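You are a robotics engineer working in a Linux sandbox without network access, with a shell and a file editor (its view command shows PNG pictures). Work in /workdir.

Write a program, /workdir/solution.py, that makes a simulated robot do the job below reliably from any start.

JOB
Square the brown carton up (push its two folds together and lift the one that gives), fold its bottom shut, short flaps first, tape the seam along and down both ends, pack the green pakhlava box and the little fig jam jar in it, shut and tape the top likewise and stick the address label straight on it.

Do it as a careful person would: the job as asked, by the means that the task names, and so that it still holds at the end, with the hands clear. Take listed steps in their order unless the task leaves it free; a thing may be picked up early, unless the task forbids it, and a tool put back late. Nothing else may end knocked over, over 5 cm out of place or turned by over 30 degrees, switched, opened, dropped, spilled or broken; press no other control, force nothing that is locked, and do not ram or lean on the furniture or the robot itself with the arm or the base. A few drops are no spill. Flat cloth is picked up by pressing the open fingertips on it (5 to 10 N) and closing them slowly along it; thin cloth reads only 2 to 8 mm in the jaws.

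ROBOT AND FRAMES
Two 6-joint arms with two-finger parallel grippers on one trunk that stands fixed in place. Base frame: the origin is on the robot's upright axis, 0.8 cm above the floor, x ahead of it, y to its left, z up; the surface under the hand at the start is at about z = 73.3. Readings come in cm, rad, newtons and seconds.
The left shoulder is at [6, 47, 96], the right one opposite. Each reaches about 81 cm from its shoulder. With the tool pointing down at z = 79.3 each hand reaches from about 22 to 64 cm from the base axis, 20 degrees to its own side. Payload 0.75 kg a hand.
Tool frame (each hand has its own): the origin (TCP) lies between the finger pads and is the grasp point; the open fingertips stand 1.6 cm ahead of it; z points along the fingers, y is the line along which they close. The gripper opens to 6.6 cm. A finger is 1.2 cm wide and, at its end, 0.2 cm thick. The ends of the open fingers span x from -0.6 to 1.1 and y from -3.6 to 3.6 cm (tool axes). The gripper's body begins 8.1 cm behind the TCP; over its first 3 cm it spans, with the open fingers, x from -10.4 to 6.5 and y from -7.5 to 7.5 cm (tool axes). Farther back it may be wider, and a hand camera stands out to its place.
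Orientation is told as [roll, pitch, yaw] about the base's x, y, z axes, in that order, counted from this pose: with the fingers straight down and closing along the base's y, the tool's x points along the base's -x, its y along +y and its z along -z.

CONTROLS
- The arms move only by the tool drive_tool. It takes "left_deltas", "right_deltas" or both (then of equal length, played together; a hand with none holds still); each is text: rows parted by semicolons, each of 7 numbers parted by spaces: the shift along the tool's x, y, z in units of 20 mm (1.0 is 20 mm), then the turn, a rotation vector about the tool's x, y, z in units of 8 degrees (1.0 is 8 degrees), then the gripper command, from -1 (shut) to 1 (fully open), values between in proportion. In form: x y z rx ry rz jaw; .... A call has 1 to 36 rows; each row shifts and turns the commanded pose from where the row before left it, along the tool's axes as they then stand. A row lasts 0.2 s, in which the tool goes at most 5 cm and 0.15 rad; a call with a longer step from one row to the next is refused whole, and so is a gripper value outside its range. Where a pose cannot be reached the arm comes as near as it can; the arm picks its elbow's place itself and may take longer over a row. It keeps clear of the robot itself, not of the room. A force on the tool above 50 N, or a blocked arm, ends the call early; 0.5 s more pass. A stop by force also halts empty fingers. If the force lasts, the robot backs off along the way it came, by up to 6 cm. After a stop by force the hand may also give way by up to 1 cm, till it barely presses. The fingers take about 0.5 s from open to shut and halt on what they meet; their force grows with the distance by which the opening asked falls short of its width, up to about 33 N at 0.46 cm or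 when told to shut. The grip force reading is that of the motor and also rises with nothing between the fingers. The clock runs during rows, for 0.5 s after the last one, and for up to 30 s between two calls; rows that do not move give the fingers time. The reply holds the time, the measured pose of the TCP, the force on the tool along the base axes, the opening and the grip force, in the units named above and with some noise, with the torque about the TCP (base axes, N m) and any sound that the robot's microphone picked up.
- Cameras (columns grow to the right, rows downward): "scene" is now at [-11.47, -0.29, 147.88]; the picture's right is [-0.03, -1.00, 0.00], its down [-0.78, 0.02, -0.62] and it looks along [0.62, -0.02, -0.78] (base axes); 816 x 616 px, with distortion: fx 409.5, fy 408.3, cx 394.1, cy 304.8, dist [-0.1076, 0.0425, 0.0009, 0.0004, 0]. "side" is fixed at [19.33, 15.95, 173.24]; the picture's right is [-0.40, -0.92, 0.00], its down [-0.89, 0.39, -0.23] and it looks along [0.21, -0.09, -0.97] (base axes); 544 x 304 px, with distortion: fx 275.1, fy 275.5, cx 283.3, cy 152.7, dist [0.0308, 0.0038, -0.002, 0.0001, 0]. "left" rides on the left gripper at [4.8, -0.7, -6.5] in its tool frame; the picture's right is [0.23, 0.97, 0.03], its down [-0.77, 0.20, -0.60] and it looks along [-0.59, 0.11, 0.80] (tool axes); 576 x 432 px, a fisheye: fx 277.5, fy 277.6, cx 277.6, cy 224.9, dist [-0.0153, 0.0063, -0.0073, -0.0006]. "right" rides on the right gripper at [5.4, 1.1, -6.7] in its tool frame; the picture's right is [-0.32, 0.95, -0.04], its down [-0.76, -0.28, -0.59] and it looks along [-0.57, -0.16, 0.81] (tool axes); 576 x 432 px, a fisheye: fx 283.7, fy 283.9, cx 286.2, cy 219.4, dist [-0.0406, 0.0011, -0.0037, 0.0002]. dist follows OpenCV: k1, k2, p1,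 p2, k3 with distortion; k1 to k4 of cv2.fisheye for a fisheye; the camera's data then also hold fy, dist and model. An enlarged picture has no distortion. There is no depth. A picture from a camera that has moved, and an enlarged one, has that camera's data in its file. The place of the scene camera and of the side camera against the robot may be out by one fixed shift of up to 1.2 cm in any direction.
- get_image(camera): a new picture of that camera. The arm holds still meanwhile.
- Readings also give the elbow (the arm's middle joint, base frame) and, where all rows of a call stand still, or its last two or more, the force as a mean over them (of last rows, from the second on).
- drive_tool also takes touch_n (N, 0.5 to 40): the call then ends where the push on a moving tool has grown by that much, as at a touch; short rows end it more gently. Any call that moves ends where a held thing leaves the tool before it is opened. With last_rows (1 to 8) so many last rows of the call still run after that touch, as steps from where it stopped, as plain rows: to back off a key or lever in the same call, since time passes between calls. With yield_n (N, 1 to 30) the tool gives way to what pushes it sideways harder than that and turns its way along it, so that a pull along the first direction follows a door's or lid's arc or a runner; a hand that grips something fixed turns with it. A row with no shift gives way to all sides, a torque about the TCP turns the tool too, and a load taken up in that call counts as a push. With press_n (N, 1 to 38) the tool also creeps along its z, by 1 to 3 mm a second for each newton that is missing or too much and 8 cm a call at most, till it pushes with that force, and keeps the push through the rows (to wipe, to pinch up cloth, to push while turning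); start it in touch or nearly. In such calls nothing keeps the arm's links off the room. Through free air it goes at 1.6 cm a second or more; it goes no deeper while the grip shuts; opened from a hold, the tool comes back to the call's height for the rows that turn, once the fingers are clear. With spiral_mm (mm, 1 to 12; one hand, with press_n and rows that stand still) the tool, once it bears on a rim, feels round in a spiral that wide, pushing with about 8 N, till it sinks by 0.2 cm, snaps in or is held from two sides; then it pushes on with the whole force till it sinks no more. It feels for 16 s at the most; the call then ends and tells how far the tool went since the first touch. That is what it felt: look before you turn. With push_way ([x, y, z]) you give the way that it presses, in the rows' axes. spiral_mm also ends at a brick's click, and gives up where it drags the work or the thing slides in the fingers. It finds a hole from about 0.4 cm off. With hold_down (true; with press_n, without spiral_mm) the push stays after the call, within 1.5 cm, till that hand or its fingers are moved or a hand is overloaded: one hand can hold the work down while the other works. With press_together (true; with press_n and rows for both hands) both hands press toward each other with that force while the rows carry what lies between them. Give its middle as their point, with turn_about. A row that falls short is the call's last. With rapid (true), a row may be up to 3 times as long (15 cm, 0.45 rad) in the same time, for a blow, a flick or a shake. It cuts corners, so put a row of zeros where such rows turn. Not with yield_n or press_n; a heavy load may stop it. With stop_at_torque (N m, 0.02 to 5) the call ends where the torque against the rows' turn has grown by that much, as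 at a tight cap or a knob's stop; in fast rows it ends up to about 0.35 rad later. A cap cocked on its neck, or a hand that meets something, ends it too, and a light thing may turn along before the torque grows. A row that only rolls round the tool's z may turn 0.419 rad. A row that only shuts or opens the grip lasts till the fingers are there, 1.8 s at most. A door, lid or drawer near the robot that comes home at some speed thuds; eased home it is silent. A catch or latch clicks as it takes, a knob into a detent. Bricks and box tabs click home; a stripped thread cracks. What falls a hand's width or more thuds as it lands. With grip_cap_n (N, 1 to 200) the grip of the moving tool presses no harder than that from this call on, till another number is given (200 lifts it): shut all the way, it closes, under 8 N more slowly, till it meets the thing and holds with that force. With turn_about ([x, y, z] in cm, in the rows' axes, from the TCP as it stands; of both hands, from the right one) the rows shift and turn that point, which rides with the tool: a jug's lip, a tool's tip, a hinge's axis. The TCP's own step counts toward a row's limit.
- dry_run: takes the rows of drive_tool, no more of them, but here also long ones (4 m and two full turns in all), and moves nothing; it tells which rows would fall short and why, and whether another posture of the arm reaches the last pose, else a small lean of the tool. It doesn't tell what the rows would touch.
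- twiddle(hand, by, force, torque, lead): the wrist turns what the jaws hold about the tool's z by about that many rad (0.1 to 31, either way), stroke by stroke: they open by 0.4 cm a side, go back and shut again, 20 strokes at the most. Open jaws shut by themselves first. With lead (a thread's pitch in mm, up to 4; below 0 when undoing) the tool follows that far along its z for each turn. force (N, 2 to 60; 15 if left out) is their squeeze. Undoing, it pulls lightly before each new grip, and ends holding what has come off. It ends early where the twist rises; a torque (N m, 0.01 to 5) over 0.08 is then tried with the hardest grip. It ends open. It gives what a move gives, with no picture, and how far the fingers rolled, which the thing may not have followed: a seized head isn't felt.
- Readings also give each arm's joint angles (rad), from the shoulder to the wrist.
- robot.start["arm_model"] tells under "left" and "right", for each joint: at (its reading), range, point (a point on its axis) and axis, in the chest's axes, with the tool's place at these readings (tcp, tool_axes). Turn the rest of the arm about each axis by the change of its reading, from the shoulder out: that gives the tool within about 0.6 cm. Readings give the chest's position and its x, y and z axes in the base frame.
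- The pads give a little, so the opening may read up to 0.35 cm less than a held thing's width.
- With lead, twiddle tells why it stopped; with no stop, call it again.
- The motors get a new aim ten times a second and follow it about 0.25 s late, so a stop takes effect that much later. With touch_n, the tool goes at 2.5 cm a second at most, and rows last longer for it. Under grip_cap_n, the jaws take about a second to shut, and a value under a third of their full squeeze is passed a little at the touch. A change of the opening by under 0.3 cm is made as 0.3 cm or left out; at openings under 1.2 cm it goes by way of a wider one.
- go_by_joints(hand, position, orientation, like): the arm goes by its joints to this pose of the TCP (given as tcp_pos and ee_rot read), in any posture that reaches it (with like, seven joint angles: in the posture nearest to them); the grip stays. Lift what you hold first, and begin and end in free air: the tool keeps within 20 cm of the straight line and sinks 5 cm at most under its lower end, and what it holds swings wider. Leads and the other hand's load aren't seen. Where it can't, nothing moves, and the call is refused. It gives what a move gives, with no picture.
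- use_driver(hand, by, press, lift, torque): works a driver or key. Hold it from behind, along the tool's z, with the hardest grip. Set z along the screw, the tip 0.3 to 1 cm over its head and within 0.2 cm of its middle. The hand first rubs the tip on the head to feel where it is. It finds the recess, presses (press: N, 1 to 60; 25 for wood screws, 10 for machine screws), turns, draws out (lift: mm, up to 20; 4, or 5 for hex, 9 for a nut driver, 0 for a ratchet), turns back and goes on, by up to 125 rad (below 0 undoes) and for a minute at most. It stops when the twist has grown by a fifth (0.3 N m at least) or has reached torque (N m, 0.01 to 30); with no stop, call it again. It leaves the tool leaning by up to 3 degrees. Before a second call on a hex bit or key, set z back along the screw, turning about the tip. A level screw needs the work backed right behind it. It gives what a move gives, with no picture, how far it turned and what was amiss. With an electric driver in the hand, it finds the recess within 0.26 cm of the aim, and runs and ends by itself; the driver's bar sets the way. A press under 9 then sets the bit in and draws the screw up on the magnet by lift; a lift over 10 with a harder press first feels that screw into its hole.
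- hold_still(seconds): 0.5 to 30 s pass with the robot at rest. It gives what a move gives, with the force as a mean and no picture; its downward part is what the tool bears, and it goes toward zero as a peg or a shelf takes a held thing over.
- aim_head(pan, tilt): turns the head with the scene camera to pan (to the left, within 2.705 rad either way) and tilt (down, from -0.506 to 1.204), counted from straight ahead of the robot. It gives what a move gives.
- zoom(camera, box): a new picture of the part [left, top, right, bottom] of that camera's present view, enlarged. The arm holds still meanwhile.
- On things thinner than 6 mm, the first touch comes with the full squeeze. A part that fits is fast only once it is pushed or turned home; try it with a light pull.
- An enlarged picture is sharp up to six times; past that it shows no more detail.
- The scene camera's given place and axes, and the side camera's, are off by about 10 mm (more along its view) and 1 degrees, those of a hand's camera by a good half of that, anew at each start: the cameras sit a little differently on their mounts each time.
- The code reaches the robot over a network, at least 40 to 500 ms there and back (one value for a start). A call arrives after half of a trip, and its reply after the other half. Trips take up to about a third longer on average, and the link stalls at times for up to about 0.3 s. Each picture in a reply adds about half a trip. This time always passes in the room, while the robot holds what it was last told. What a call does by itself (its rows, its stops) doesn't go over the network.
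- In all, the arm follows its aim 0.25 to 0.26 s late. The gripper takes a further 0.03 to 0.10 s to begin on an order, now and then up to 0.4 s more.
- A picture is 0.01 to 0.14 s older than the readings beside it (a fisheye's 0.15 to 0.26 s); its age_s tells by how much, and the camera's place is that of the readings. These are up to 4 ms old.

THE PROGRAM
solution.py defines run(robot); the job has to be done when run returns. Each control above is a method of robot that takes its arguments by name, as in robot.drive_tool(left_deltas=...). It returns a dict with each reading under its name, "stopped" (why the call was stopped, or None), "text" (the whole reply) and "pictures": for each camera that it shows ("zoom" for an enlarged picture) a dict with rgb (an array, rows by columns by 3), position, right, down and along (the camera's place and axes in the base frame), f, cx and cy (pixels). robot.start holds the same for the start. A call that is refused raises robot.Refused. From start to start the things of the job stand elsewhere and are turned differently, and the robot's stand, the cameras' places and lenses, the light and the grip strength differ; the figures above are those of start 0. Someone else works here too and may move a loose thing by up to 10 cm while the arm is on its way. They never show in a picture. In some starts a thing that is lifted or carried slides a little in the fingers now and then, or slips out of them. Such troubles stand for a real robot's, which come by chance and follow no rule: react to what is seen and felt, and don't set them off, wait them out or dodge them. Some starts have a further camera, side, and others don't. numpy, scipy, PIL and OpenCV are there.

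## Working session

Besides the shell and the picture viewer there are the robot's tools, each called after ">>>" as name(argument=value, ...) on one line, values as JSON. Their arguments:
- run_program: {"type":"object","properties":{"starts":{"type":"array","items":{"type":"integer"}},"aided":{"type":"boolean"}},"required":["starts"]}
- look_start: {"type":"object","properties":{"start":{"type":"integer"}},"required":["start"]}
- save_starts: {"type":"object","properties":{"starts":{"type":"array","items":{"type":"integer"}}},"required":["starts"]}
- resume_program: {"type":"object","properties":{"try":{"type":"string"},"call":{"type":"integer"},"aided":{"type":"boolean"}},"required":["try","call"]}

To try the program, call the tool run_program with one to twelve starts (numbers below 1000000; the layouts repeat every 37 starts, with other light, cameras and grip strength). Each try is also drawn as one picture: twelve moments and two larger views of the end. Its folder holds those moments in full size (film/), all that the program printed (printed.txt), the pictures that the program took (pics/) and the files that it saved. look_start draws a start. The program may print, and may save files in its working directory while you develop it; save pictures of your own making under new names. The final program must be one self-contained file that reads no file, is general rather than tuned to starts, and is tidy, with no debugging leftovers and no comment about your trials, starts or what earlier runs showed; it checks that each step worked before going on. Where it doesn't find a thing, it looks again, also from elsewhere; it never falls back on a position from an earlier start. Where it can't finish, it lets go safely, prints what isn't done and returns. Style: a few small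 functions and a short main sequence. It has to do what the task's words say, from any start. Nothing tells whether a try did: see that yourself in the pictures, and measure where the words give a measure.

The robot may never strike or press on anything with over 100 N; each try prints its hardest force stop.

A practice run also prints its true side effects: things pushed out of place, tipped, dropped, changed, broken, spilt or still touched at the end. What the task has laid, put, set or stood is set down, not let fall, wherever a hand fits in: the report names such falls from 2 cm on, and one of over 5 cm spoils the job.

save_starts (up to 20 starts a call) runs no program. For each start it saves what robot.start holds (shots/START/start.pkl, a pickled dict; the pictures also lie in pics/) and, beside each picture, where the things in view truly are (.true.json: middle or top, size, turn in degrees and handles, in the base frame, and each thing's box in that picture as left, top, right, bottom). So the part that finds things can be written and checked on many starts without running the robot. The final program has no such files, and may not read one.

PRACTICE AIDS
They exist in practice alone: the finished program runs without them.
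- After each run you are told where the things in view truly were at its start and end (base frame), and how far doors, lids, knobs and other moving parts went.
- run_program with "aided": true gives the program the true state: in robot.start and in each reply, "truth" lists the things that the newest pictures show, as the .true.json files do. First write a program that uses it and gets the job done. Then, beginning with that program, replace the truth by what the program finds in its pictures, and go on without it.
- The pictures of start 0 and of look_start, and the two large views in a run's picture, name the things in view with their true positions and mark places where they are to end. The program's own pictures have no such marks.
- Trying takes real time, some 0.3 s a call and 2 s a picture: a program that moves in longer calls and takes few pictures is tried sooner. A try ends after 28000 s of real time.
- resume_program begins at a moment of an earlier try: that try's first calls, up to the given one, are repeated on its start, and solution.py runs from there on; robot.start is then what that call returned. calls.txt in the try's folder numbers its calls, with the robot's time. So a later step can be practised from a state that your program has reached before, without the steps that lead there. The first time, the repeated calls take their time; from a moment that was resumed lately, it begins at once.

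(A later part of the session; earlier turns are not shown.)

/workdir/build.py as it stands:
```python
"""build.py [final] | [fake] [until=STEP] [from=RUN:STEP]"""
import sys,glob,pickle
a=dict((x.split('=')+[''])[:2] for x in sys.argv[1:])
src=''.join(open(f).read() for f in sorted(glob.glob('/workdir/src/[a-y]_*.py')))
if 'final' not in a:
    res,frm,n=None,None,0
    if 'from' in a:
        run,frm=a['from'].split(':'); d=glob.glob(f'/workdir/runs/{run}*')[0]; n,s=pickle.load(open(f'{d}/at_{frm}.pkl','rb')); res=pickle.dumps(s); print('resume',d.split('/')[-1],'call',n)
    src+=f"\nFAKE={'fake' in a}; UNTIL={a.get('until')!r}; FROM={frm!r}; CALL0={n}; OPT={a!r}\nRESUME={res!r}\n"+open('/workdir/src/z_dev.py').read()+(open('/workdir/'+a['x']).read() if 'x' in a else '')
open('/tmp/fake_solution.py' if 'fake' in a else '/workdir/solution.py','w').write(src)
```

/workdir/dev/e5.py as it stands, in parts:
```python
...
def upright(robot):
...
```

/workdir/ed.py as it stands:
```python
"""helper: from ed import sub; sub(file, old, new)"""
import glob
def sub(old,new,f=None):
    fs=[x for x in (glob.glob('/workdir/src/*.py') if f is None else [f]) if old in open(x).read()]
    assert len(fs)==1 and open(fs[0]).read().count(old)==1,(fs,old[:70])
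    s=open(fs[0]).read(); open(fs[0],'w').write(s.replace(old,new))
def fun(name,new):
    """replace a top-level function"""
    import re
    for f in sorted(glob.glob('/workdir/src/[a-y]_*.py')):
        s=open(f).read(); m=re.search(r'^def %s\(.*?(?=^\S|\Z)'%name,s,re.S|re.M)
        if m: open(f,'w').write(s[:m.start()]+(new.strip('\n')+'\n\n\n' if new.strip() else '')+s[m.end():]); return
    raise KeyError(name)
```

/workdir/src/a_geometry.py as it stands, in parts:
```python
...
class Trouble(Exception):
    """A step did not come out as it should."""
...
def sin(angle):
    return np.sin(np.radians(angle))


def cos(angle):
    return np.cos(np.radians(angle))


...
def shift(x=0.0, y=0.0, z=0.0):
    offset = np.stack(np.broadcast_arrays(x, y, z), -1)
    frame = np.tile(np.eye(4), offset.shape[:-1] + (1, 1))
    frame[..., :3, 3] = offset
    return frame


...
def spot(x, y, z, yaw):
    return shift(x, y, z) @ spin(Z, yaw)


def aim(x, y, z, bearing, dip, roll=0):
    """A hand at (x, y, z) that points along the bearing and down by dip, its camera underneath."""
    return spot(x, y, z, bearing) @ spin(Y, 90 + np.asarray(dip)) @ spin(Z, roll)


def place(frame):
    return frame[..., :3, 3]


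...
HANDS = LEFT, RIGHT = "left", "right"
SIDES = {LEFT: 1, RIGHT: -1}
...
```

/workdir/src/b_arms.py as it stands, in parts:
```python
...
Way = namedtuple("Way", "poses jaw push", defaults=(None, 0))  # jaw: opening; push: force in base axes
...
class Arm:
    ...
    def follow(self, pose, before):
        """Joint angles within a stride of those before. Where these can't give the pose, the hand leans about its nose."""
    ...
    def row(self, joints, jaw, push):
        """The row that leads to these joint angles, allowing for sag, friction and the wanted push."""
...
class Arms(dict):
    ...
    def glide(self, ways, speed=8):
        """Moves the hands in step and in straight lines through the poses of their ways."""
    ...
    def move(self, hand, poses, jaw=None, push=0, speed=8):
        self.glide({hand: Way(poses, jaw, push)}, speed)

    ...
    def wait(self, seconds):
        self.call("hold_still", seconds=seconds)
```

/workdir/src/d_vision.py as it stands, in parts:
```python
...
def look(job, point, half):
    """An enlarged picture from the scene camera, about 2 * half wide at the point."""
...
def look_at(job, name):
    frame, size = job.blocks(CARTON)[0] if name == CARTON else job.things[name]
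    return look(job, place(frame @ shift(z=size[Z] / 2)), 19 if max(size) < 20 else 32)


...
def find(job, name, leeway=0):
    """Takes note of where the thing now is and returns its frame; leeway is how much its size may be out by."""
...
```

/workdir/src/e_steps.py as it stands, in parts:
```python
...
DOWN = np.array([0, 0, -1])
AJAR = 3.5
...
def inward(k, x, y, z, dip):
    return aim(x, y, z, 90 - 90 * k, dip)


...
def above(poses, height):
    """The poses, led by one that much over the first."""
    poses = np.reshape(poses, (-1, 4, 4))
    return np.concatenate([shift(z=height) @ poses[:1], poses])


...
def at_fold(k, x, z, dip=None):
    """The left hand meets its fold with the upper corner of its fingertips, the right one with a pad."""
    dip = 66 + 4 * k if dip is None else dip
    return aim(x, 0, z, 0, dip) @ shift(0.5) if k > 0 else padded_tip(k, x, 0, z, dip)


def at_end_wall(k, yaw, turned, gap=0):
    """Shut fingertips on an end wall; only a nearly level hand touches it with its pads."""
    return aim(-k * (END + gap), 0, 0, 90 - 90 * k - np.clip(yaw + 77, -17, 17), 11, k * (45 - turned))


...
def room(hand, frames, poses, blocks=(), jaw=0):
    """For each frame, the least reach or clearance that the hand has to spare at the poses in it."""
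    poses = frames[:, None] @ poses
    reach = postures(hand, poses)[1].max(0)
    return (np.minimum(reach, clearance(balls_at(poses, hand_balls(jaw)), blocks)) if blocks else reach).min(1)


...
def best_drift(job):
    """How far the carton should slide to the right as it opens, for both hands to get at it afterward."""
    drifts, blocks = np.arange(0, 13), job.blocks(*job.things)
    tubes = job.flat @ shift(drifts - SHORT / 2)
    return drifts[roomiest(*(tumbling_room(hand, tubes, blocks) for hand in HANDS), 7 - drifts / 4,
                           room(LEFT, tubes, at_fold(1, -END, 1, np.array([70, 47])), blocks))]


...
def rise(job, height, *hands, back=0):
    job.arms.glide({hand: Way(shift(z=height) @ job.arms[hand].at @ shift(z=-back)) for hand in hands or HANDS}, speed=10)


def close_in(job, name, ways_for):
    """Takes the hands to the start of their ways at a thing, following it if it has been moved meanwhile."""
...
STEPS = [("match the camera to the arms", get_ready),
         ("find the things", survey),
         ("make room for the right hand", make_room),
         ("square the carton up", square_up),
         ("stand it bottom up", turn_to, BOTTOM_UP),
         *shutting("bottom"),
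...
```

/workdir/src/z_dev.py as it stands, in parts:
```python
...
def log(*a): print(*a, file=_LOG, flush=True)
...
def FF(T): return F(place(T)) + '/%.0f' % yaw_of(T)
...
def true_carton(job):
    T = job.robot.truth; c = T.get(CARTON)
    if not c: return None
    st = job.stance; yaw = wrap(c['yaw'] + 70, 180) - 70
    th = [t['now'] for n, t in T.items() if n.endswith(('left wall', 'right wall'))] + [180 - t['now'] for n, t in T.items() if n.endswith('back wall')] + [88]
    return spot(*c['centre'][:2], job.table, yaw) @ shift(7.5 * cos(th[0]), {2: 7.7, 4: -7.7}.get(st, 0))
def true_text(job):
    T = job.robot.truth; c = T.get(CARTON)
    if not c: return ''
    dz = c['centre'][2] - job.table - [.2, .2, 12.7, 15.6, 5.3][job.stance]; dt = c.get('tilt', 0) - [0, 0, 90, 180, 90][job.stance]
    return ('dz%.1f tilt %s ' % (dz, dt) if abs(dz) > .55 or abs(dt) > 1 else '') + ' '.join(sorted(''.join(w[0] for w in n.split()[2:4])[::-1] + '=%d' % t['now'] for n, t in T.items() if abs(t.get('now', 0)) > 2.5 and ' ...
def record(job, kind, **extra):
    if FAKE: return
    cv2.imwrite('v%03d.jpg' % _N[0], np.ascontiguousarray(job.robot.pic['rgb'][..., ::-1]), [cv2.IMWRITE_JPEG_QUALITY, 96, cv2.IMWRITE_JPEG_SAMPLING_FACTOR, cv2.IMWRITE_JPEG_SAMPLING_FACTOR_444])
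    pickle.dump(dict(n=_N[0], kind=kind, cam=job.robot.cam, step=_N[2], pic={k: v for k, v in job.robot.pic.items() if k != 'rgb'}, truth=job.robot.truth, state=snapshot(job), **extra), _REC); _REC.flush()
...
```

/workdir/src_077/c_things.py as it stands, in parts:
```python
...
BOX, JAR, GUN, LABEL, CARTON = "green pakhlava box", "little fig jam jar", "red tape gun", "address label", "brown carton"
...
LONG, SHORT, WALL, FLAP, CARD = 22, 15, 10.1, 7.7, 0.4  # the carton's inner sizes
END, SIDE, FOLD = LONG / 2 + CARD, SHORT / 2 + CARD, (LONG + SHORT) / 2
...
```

```bash
cd /workdir && sed -n 76,82p runs/077_start15/calls.txt | cut -c1-260; grep -h -A4 "square_up:10[0-9][0-9] l e=[^ ]* r[0-9]* F=[^ ]* w3.0$" runs/07[5-7]*/log.txt | grep " r e" | awk '{print $5,$7}' | paste - - - | head -30
```

```text
76 193.0 s drive_tool
77 195.8 s drive_tool
78 199.2 s drive_tool
79 215.1 s hold_still
80 219.7 s drive_tool
81 221.3 s drive_tool
82 221.7 s zoom
e=-0.1,-0.4,-0.0 F=-6,-7,9	e=0.0,-0.1,-0.0 F=8,4,-2	e=-0.1,-0.1,-0.0 F=5,3,-4
e=0.1,-0.4,-0.1 F=-7,-8,10	e=0.1,-0.2,0.2 F=6,2,-0	e=0.1,-0.3,0.0 F=0,0,-6
e=0.1,-0.4,0.0 F=-7,-8,9	e=-0.0,0.1,-0.0 F=7,5,-2	e=-0.0,-0.0,0.1 F=2,1,-5
e=-0.2,-0.3,-0.0 F=-9,-7,10	e=0.0,-0.1,0.2 F=10,2,-1	e=-0.0,-0.2,-0.0 F=1,0,-5
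e=0.1,-0.4,0.2 F=-10,-9,12	e=-0.1,0.2,0.1 F=11,4,-4	e=-0.1,-0.0,-0.1 F=0,1,-4
e=0.1,-0.2,-0.1 F=-6,-6,8	e=0.0,0.1,-0.0 F=8,3,-3	e=-0.0,-0.1,0.1 F=1,0,-6
```

```bash
cd /workdir && cat > dev/x2.py <<'E'

def _x(job):
    arms = job.arms; R = arms[RIGHT]
    def see(tag):
        look_at(job, CARTON); record(job, 'trace'); log(tag, _N[0], FF(inv(C) @ true_carton(job)), true_text(job))
        look(job, place(R.at), 9); record(job, 'trace')
    for a in arms.values(): a.lead = 0
    C = spot(46.4, -16.6, job.table, -78) @ shift(-7.5 + 0.5)
    job.carton = C; job.angle = 90
    x, y, z = place(inv(C) @ R.pose @ shift(0, -AJAR / 2, 5))
    at = lambda a: C @ at_fold(-1, x + 15 * cos(a), z - 15 + 15 * sin(a), np.interp(a, [90, 135], [50, 62]))
    for a in np.linspace(90, 135, 20): R.row(R.follow(at(a), R.joints), AJAR, 6 * DOWN)
    see('start')
    arms.move(RIGHT, at(133), push=3 * DOWN); arms.wait(15); see('held')
    arms.move(RIGHT, at(np.array([124, 112, 100, 90])), speed=4); see('up')
    rise(job, 0, RIGHT, back=5); see('end')
STEPS[4] = ('x', _x)
E
python3 build.py from=077_start15:t1 until=bshort x=dev/x2.py
```

```text
resume 077_start15 call 82
```

>>> resume_program(try="077_start15", call=78, aided=true)

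```text
start 15: the program ran to its end; ended at 230 s after 14 calls; force stops 0; side effects: pc carton right is still touched; picture: runs/085_start15/film.png
truly, at the start (base frame, cm): brown carton middle [44.9, -9.4, 73.5], turned -78.0 degrees; green pakhlava box middle [34.9, 31.1, 75.1], turned 1.0 degrees; brown carton inside top [40.5, -10.4, 81.2], turned -78.0 degrees; little fig jam jar middle [40.9, 22.6, 75.8], turned -119.0 degrees; address label middle [51.7, 26.5, 80.9], turned -94.0 degrees; brown carton left bottom flap middle [35.8, -7.8, 74.2], turned to 0.0 degrees (shut 90.0, open 0.0); brown carton front bottom flap middle [36.2, -11.3, 73.5], turned to 0.0 degrees (shut 90.0, open 0.0); brown carton left wall middle [44.1, -6.0, 74.2], turned to 2.0 degrees (shut 90.0, open 0.0); brown carton back bottom flap middle [39.4, -26.0, 74.5], turned to 0.0 degrees (shut 90.0, open 0.0); brown carton left top flap middle [52.4, -4.2, 74.2], turned to 0.0 degrees (shut 90.0, open 0.0); brown carton back wall middle [48.1, -24.1, 74.5], turned to 178.0 degrees (shut 90.0, open 0.0); brown carton front top flap middle [53.5, -7.5, 73.5], turned to 0.0 degrees (shut 90.0, open 0.0); label feeder middle [54.3, 26.3, 77.1], turned -94.0 degrees; brown carton back top flap middle [56.7, -22.2, 74.5], turned to 0.0 degrees (shut 90.0, open 0.0); red tape gun middle [53.0, -43.8, 76.3], turned 47.0 degrees
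truly, at the end (base frame, cm): brown carton middle [46.7, -17.2, 75.8], turned -78.0 degrees; green pakhlava box middle [34.9, 31.1, 75.1], turned 1.0 degrees; brown carton inside top [42.1, -16.5, 83.4], turned -78.0 degrees; little fig jam jar middle [40.9, 22.6, 75.8], turned -119.0 degrees; address label middle [51.7, 26.5, 80.9], turned -94.0 degrees; brown carton right wall middle [48.6, -25.5, 85.4], turned to 96.8 degrees (shut 90.0, open 0.0); brown carton back wall middle [45.8, -12.4, 90.4], turned to 83.2 degrees (shut 90.0, open 0.0); brown carton right top flap middle [56.9, -23.7, 85.4], turned to 0.0 degrees (shut 90.0, open 0.0); brown carton right bottom flap middle [40.3, -27.2, 85.5], turned to 0.0 degrees (shut 90.0, open 0.0); brown carton back top flap middle [54.5, -10.5, 90.4], turned to 0.0 degrees (shut 90.0, open 0.0); brown carton back bottom flap middle [37.1, -14.2, 90.4], turned to 0.0 degrees (shut 90.0, open 0.0); brown carton left wall middle [43.9, -4.1, 80.8], turned to 96.8 degrees (shut 90.0, open 0.0); brown carton left bottom flap middle [35.6, -5.9, 80.8], turned to -0.0 degrees (shut 90.0, open 0.0); brown carton front top flap middle [55.4, -15.3, 75.8], turned to 0.9 degrees (shut 90.0, open 0.0); brown carton front bottom flap middle [38.1, -19.0, 75.9], turned to 0.1 degrees (shut 90.0, open 0.0); brown carton left top flap middle [52.2, -2.3, 80.8], turned to -0.0 degrees (shut 90.0, open 0.0)
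truly, parts that move: brown carton left bottom flap turns from 90 (shut) to 0 (open) degrees: 0 at the start, 0 to 0 on the way, -0 at the end; brown carton front bottom flap turns from 90 (shut) to 0 (open) degrees: 0 at the start, 0 to 0.1 on the way, 0.1 at the end; brown carton left wall turns from 90 (shut) to 0 (open) degrees: 2 at the start, 2 to 135 on the way, 96.8 at the end; brown carton back bottom flap turns from 90 (shut) to 0 (open) degrees: 0 at the start, 0 to 0 on the way, 0 at the end; brown carton left top flap turns from 90 (shut) to 0 (open) degrees: 0 at the start, 0 to 0 on the way, -0 at the end; brown carton back wall turns from 90 (shut) to 0 (open) degrees: 178 at the start, 45 to 178 on the way, 83.2 at the end; brown carton front top flap turns from 90 (shut) to 0 (open) degrees: 0 at the start, 0 to 0.9 on the way, 0.9 at the end; brown carton back top flap turns from 90 (shut) to 0 (open) degrees: 0 at the start, 0 to 0 on the way, 0 at the end
```

```bash
cd /workdir && cat runs/085_start15/log.txt
```

```text
STEP t1 83 t=201
start 84 -5.6,0.2,0.0/0 wl=135 wr=135
  . 86 _x:1622 r e=0.1,-0.3,-0.1 r0 F=8,5,-1 w3.5
  . 87 _x:1622
held 88 -5.6,0.2,0.0/0 wl=134 wr=134
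  . 90 _x:1623 r e=0.1,-0.2,0.0 r0 F=10,3,-3 w3.5
up 91 1.6,0.2,0.0/0 dz0.3 tilt 2 wl=105 wr=105
  . 93 rise:958 r e=0.1,-0.1,-0.0 r0 F=0,-0,-5 w3.5
end 94 6.7,0.2,0.0/0 dz2.2 tilt 12 wl=96 wr=96
STEP bshort 95 t=228
DONE 95 t=228
```

```bash
cd /workdir && python3 - <<'E'
import cv2,numpy as np
ims=[cv2.imread(f'runs/085_start15/v{n:03d}.jpg') for n in (85,92,95)]
cv2.imwrite('m.png',np.hstack([i[130:480,260:700] for i in ims]))
E
```

```text
(no output)
```

View /workdir/m.png

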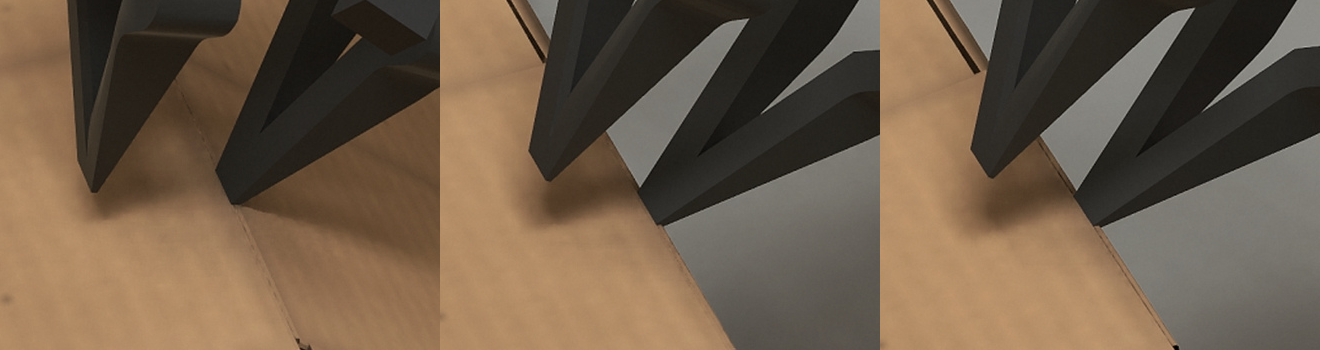

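```bash
cd /workdir && cat > dev/x2.py <<'E'

def _x(job):
    arms = job.arms; R = arms[RIGHT]
    def see(tag):
        look_at(job, CARTON); record(job, 'trace'); log(tag, _N[0], FF(inv(C) @ true_carton(job)), true_text(job))
    for a in arms.values(): a.lead = 0
    C = spot(46.4, -16.6, job.table, -78) @ shift(-7.5 + 0.5)
    job.carton = C; job.angle = 90
    x, y, z = place(inv(C) @ R.pose @ shift(0, -AJAR / 2, 5))
    at = lambda a: C @ at_fold(-1, x + 15 * cos(a), z - 15 + 15 * sin(a), np.interp(a, [90, 135], [50, 62]))
    for a in np.linspace(70, 89, 20): R.row(R.follow(at(a), R.joints), AJAR, 16 * DOWN - 2.5 * C[:3, 0])
    see('start')
    top = lambda a: C @ aim(-9 + 15 * cos(a), 0, 1.1 + 15 * sin(a), 0, 47)
    arms.move(LEFT, above(top(90), 3), push=np.outer([0, 14], DOWN)); see('pressed')
    rise(job, 0, RIGHT, back=5); see('right off')
    arms.move(LEFT, top(np.array([100, 112])), push=np.outer([14, 11], DOWN), speed=6); see('112')
    arms.move(LEFT, top(np.array([124, 135])), push=np.outer([8, 6], DOWN), speed=6); see('135')
    arms.wait(15); see('held')
    arms.move(LEFT, top(np.array([124, 112, 100, 90])), speed=4); see('up')
    rise(job, 0, LEFT, back=5); see('end')
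STEPS[4] = ('x', _x)
E
python3 build.py from=077_start15:t1 until=bshort x=dev/x2.py
```

```text
resume 077_start15 call 82
```

>>> resume_program(try="077_start15", call=77, aided=true)

```text
start 15: the program ran to its end; ended at 234 s after 17 calls; force stops 0; side effects: none; picture: runs/086_start15/film.png
truly, at the start (base frame, cm): brown carton middle [44.9, -9.4, 73.5], turned -78.0 degrees; green pakhlava box middle [34.9, 31.1, 75.1], turned 1.0 degrees; brown carton inside top [40.5, -10.4, 81.2], turned -78.0 degrees; little fig jam jar middle [40.9, 22.6, 75.8], turned -119.0 degrees; address label middle [51.7, 26.5, 80.9], turned -94.0 degrees; brown carton left bottom flap middle [35.8, -7.8, 74.2], turned to 0.0 degrees (shut 90.0, open 0.0); brown carton front bottom flap middle [36.2, -11.3, 73.5], turned to 0.0 degrees (shut 90.0, open 0.0); brown carton left wall middle [44.1, -6.0, 74.2], turned to 2.0 degrees (shut 90.0, open 0.0); brown carton back bottom flap middle [39.4, -26.0, 74.5], turned to 0.0 degrees (shut 90.0, open 0.0); brown carton left top flap middle [52.4, -4.2, 74.2], turned to 0.0 degrees (shut 90.0, open 0.0); brown carton back wall middle [48.1, -24.1, 74.5], turned to 178.0 degrees (shut 90.0, open 0.0); brown carton front top flap middle [53.5, -7.5, 73.5], turned to 0.0 degrees (shut 90.0, open 0.0); label feeder middle [54.3, 26.3, 77.1], turned -94.0 degrees; brown carton back top flap middle [56.7, -22.2, 74.5], turned to 0.0 degrees (shut 90.0, open 0.0); red tape gun middle [53.0, -43.8, 76.3], turned 47.0 degrees
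truly, at the end (base frame, cm): brown carton middle [45.8, -12.1, 73.5], turned -78.0 degrees; green pakhlava box middle [34.9, 31.1, 75.1], turned 1.0 degrees; brown carton inside top [41.4, -13.1, 81.2], turned -78.0 degrees; little fig jam jar middle [40.9, 22.6, 75.8], turned -119.0 degrees; address label middle [51.7, 26.5, 80.9], turned -94.0 degrees; brown carton back wall middle [47.5, -20.2, 86.4], turned to 123.4 degrees (shut 90.0, open 0.0); brown carton back top flap middle [56.2, -18.4, 86.4], turned to 0.1 degrees (shut 90.0, open 0.0); brown carton back bottom flap middle [38.8, -22.0, 86.4], turned to 0.1 degrees (shut 90.0, open 0.0); brown carton right wall middle [49.0, -27.1, 79.9], turned to 56.6 degrees (shut 90.0, open 0.0); brown carton left wall middle [44.3, -5.3, 80.1], turned to 56.6 degrees (shut 90.0, open 0.0); brown carton right bottom flap middle [40.6, -28.8, 79.9], turned to -0.0 degrees (shut 90.0, open 0.0); brown carton left bottom flap middle [36.0, -7.0, 80.1], turned to 0.0 degrees (shut 90.0, open 0.0); brown carton left top flap middle [52.7, -3.5, 80.1], turned to 0.0 degrees (shut 90.0, open 0.0); brown carton front top flap middle [54.5, -10.3, 73.5], turned to 0.1 degrees (shut 90.0, open 0.0); brown carton front bottom flap middle [37.1, -14.0, 73.5], turned to 0.0 degrees (shut 90.0, open 0.0); label feeder middle [54.3, 26.3, 77.1], turned -94.0 degrees
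truly, parts that move: brown carton left bottom flap turns from 90 (shut) to 0 (open) degrees: 0 at the start, 0 to 0 on the way, 0 at the end; brown carton front bottom flap turns from 90 (shut) to 0 (open) degrees: 0 at the start, 0 to 0 on the way, 0 at the end; brown carton left wall turns from 90 (shut) to 0 (open) degrees: 2 at the start, 2 to 109.2 on the way, 56.6 at the end; brown carton back bottom flap turns from 90 (shut) to 0 (open) degrees: 0 at the start, 0 to 0.1 on the way, 0.1 at the end; brown carton left top flap turns from 90 (shut) to 0 (open) degrees: 0 at the start, 0 to 0 on the way, 0 at the end; brown carton back wall turns from 90 (shut) to 0 (open) degrees: 178 at the start, 70.8 to 178 on the way, 123.4 at the end; brown carton front top flap turns from 90 (shut) to 0 (open) degrees: 0 at the start, 0 to 0.2 on the way, 0.1 at the end; brown carton back top flap turns from 90 (shut) to 0 (open) degrees: 0 at the start, 0 to 0.1 on the way, 0.1 at the end
```

```bash
cd /workdir && cat runs/086_start15/log.txt
```

```text
STEP t1 83 t=197
start 84 -0.8,0.0,0.0/1 wl=89 wr=89
  . 85 _x:1622 l e=-0.4,0.2,0.0 r1 F=-1,2,20 w2.9
pressed 86 -0.6,0.0,0.0/1 wl=88 wr=88
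  . 87 rise:958 r e=0.0,-0.2,0.1 r0 F=1,1,-5 w3.5
right off 88 -0.4,0.0,0.0/0 wl=87 wr=87
  . 89 _x:1624 l e=-0.5,-0.1,0.2 r1 F=2,-1,12 w3.0
112 90 -3.2,-0.0,0.0/1 wl=109 wr=109
  . 91 _x:1625 l e=-0.1,0.3,-0.3 r1 F=4,-2,-1 w3.0
135 92 -2.8,0.4,0.0/0 dz6.8 tilt 39 wl=100 wr=100
  . 93 _x:1626
held 94 -2.7,0.4,0.0/0 dz6.9 tilt 40 wl=100 wr=100
  . 95 _x:1627 l e=-0.0,-0.1,0.2 r0 F=-6,6,2 w3.0
up 96 6.6,0.3,0.0/0 wl=56 wr=56
  . 97 rise:958 l e=0.1,-0.1,-0.1 r0 F=8,-7,-3 w3.0
end 98 6.6,0.3,0.0/0 wl=56 wr=56
STEP bshort 98 t=233
DONE 98 t=233
```

```bash
cd /workdir
cat > /tmp/e.py <<'E'
from ed import *
sub('''def at_end_wall(''','''def on_tube(k, angle):
    """A hand on top of the lying carton, whose end walls lean at that angle."""
    return inward(k, SHORT * cos(angle) - 8 * k - 0.7, 0, SHORT * sin(angle) + 1.1, 47)


def at_end_wall(''')
sub("room(LEFT, tubes, at_fold(1, -END, 1, np.array([70, 47])), blocks))]","room(LEFT, tubes, [*at_fold(1, -END, 1, np.array([70, 47])), on_tube(1, 90)], blocks))]")
fun('square_up','''
def open_carton(job):
    """Pushes the flat carton's folds together and lifts the one that gives, until the walls stand upright."""
    def contact(hand):
        return place(inv(flat) @ arms[hand].at @ (shift(-0.5) if hand == LEFT else shift(y=-arms[hand].opening / 2)))

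    def open_to(angles, forces, speed):
        foot = floor[LEFT][X] + np.interp(angles, [62, 66], [0, drift])
        diagonal = np.column_stack([LONG + SHORT * cos(angles), np.zeros(len(angles)), SHORT * sin(angles)])
        push = diagonal @ flat[:3, :3].T * (forces / norm(diagonal, axis=1))[:, None]
        left = at_fold(1, foot, floor[LEFT][Z] + np.interp(angles, [60, 62, 90], [0, 0.6, 0.8]), np.interp(angles, [66, 90], [70, 47]))
        right = at_fold(-1, foot + diagonal[:, X], floor[RIGHT][Z] + CARD + hover + diagonal[:, Z], np.interp(angles, [25, 60], [62, 50]))
        arms.glide({LEFT: Way(flat @ left, np.interp(angles, [60, 64], [0, 3]), push * (0.9, 0.9, 0) + np.outer(np.less(angles, 60), 5 * DOWN)),
                    RIGHT: Way(flat @ shift(z=trim) @ right, AJAR, np.outer(np.interp(angles, [78, 88], [0, 16]), DOWN) - push)}, speed)
        return norm(contact(RIGHT) - contact(LEFT))

    arms, trim, hover = job.arms, 0, (0, 0.15, -0.15, 0.3, 0)[job.failures]
    ways = close_in(job, CARTON, lambda _: {
        hand: Way(job.flat @ at_fold(k, -k * (FOLD + 1), [8, 1.2, 0.2 + 0.15 * k]), AJAR * (k < 0), np.outer([0, 0, 6], DOWN))
        for hand, k in SIDES.items()})
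    arms.glide(ways, speed=4)
    flat, drift = job.flat, best_drift(job) + 1
    floor = {hand: contact(hand) for hand in HANDS}
    arms.move(RIGHT, flat @ at_fold(-1, [FOLD + 1, floor[LEFT][X] + 2 * FOLD], floor[RIGHT][Z] + 0.8 + hover), speed=3)
    if job.angle < 9:
        for force in (7, 15):
            open_to([2, 2], [force - 4, force], 3)
            trim -= 0.7 * (place(arms[RIGHT].at - arms[RIGHT].pose)[Z] + trim)
        squeezed, opened = open_to([7], [15], 1.5), open_to([15, 25], [15, 15], 3)
        if not 0.35 < squeezed - opened < 1.8 or opened < 34.5:
            open_to([2], [8], 6)
            raise Trouble("the carton did not open")
    else:
        open_to([min(job.angle, 55) - 2] * 2, [0, np.interp(job.angle, [25, 50], [14, 5])], 4)
    angles = np.array([angle for angle in (30, 37, 45, 52, 60, 62, 66, 78, 89) if angle > min(job.angle, 55)])
    open_to(angles, np.interp(angles, [30, 37, 45, 62], [12, 8, 6, 3]), 6)
    job.carton, job.angle = flat @ shift(contact(LEFT)[X] + END), 90


def bend_past_square(job):
    """The left hand holds the carton up while the right one moves from the fold onto it, to lean it the other way."""
    arms, tube = job.arms, job.carton
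    arms.move(LEFT, tube @ [*at_fold(1, [-END - 1, -END - 4], [1, 19], 47), *above(on_tube(1, 90), 3)],
              push=np.outer([0, 0, 0, 14], DOWN), speed=12)
    arms.move(RIGHT, [arms[RIGHT].at @ shift(z=-4), *tube @ above(on_tube(-1, 90), 3)], push=np.outer([0, 0, 14], DOWN))
    rise(job, 0, LEFT, back=9)
    arms.move(RIGHT, tube @ on_tube(-1, [100, 112, 124, 135]), push=np.outer([14, 12, 9, 6], DOWN), speed=6)
    arms.wait(15)
    arms.move(RIGHT, tube @ on_tube(-1, [124, 112, 100, 90]), speed=4)
    rise(job, 0, RIGHT, back=8)


def square_up(job):
    find(job, CARTON)
    if job.angle < 76:
        open_carton(job)
        bend_past_square(job)
        find(job, CARTON)
    if job.angle < 76:
        raise Trouble("the carton did not stay square")
''')
E
PYTHONPATH=. python3 /tmp/e.py && cat fk.sh && time ./fk.sh 2>&1 | cut -c1-150 | tail -25
```

```text
#!/bin/bash
cd /workdir; python3 build.py fake; export OMP_NUM_THREADS=1 OPENBLAS_NUM_THREADS=1
printf '%s\n' ${@:-$(seq 0 19)} | xargs -P2 -n1 python3 dev/fake2.py | sort -n | sed -E 's/,7[345]\.[0-9]\//\//g; s/cpu [0-9]+ //; s/ (survey.r.q4|(room|.tape).r.q5)=0//g; s/ table [^|]*//'
0 work 41.5,-12.0/-56 pack 35.9,-3.7/-56 edge 31.5,-5.0/0| DONE 343 t=737 ready.r.q4=0 label.both.gap=-2.9
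1 work 43.0,-12.0/-59 pack 37.8,-3.4/-59 edge 31.5,-5.0/0| DONE 336 t=710 ready.r.q4=0 t2.l.littl=-0.4 t3.l.littl=-0.6 ttape.r.q3=0 label.both.gap=-2.
2 work 41.5,-12.0/-56 pack 35.9,-3.7/-56 edge 31.4,-5.0/0| DONE 345 t=755 ready.r.q4=0 label.both.gap=-2.9
3 work 40.0,-12.0/-56 pack 34.4,-3.7/-56 edge 28.4,-5.0/0| DONE 338 t=726 ready.r.q4=0 label.both.gap=-2.9
4 work 41.5,-12.0/-56 pack 35.9,-3.7/-56 edge 31.5,-5.0/0| DONE 332 t=718 ready.r.q4=0 jar.l.addre=0.1 label.both.gap=-2.9
5 work 40.0,-12.0/-56 pack 34.4,-3.7/-56 edge 25.6,-5.0/0| DONE 338 t=722 ready.r.q4=0 jar.l.q3=0 label.both.gap=-2.9
6 work 41.5,-12.0/-56 pack 35.9,-3.7/-56 edge 31.5,-5.0/0| DONE 332 t=714 ready.r.q4=0 label.both.gap=-2.9
7 work 40.0,-12.0/-56 pack 34.4,-3.7/-56 edge 28.5,-5.0/0| DONE 337 t=724 ready.r.q4=0 ttape.r.q3=0 label.both.gap=-2.9
8 work 40.0,-10.0/-53 pack 34.0,-2.0/-53 edge 27.1,-5.0/0| DONE 337 t=724 ready.r.q4=0 bshort.r.q2=0 blong.r.q2=0 label.both.gap=-2.9
9 work 40.0,-12.0/-56 pack 34.4,-3.7/-56 edge 27.8,-5.0/0| DONE 336 t=719 ready.r.q4=0 btape.r.q3=0 ttape.r.q3=0 label.both.gap=-2.9
10 work 40.0,-12.0/-56 pack 34.4,-3.7/-56 edge 29.3,-5.0/0| DONE 341 t=737 ready.r.q4=0 box.l.littl=0.2 label.both.gap=-2.9
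11 work 41.5,-12.0/-56 pack 35.9,-3.7/-56 edge 31.5,-5.0/0| DONE 336 t=702 ready.r.q4=0 survey.l.q2=0 square.l.q1=0 label.both.gap=-2.9
12 work 40.0,-12.0/-56 pack 34.4,-3.7/-56 edge 28.0,-5.0/0| DONE 337 t=718 ready.r.q4=0 btape.r.q3=0 jar.l.q3=0 ttape.r.q3=0 label.both.gap=-2.9
13 work 41.5,-12.0/-56 pack 35.9,-3.7/-56 edge 31.5,-5.0/0| DONE 345 t=744 ready.r.q4=0 square.l.q1=0 label.both.gap=-2.9
14 work 40.0,-12.0/-56 pack 34.4,-3.7/-56 edge 27.3,-5.0/0| DONE 326 t=694 ready.r.q4=0 label.both.gap=-2.9
15 work 41.5,-12.0/-56 pack 35.9,-3.7/-56 edge 31.5,-5.0/0| DONE 337 t=725 ready.r.q4=0 label.both.gap=-2.9
16 work 37.0,-12.0/-53 pack 32.2,-5.6/-53 edge 24.1,-5.0/0| DONE 337 t=720 ready.r.q4=0 square.l.q1=0 label.both.gap=-2.9
17 work 40.0,-12.0/-56 pack 34.4,-3.7/-56 edge 26.3,-5.0/0| DONE 336 t=710 ready.r.q4=0 label.both.gap=-2.9
18 work 40.0,-12.0/-56 pack 34.4,-3.7/-56 edge 28.6,-5.0/0| DONE 332 t=712 ready.r.q4=0 label.both.gap=-2.9
19 work 38.5,-10.0/-53 pack 33.7,-3.6/-53 edge 24.5,-5.0/0| DONE 337 t=719 ready.r.q4=0 btape.r.q3=0 jar.l.q3=0 back.l.body=0.1 tshort.l.q3=0 ttape.r.
real	1m38.213s
user	3m4.106s
sys	0m8.802s
```

```bash
cd /workdir && python3 build.py
```

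```text
(no output)
```

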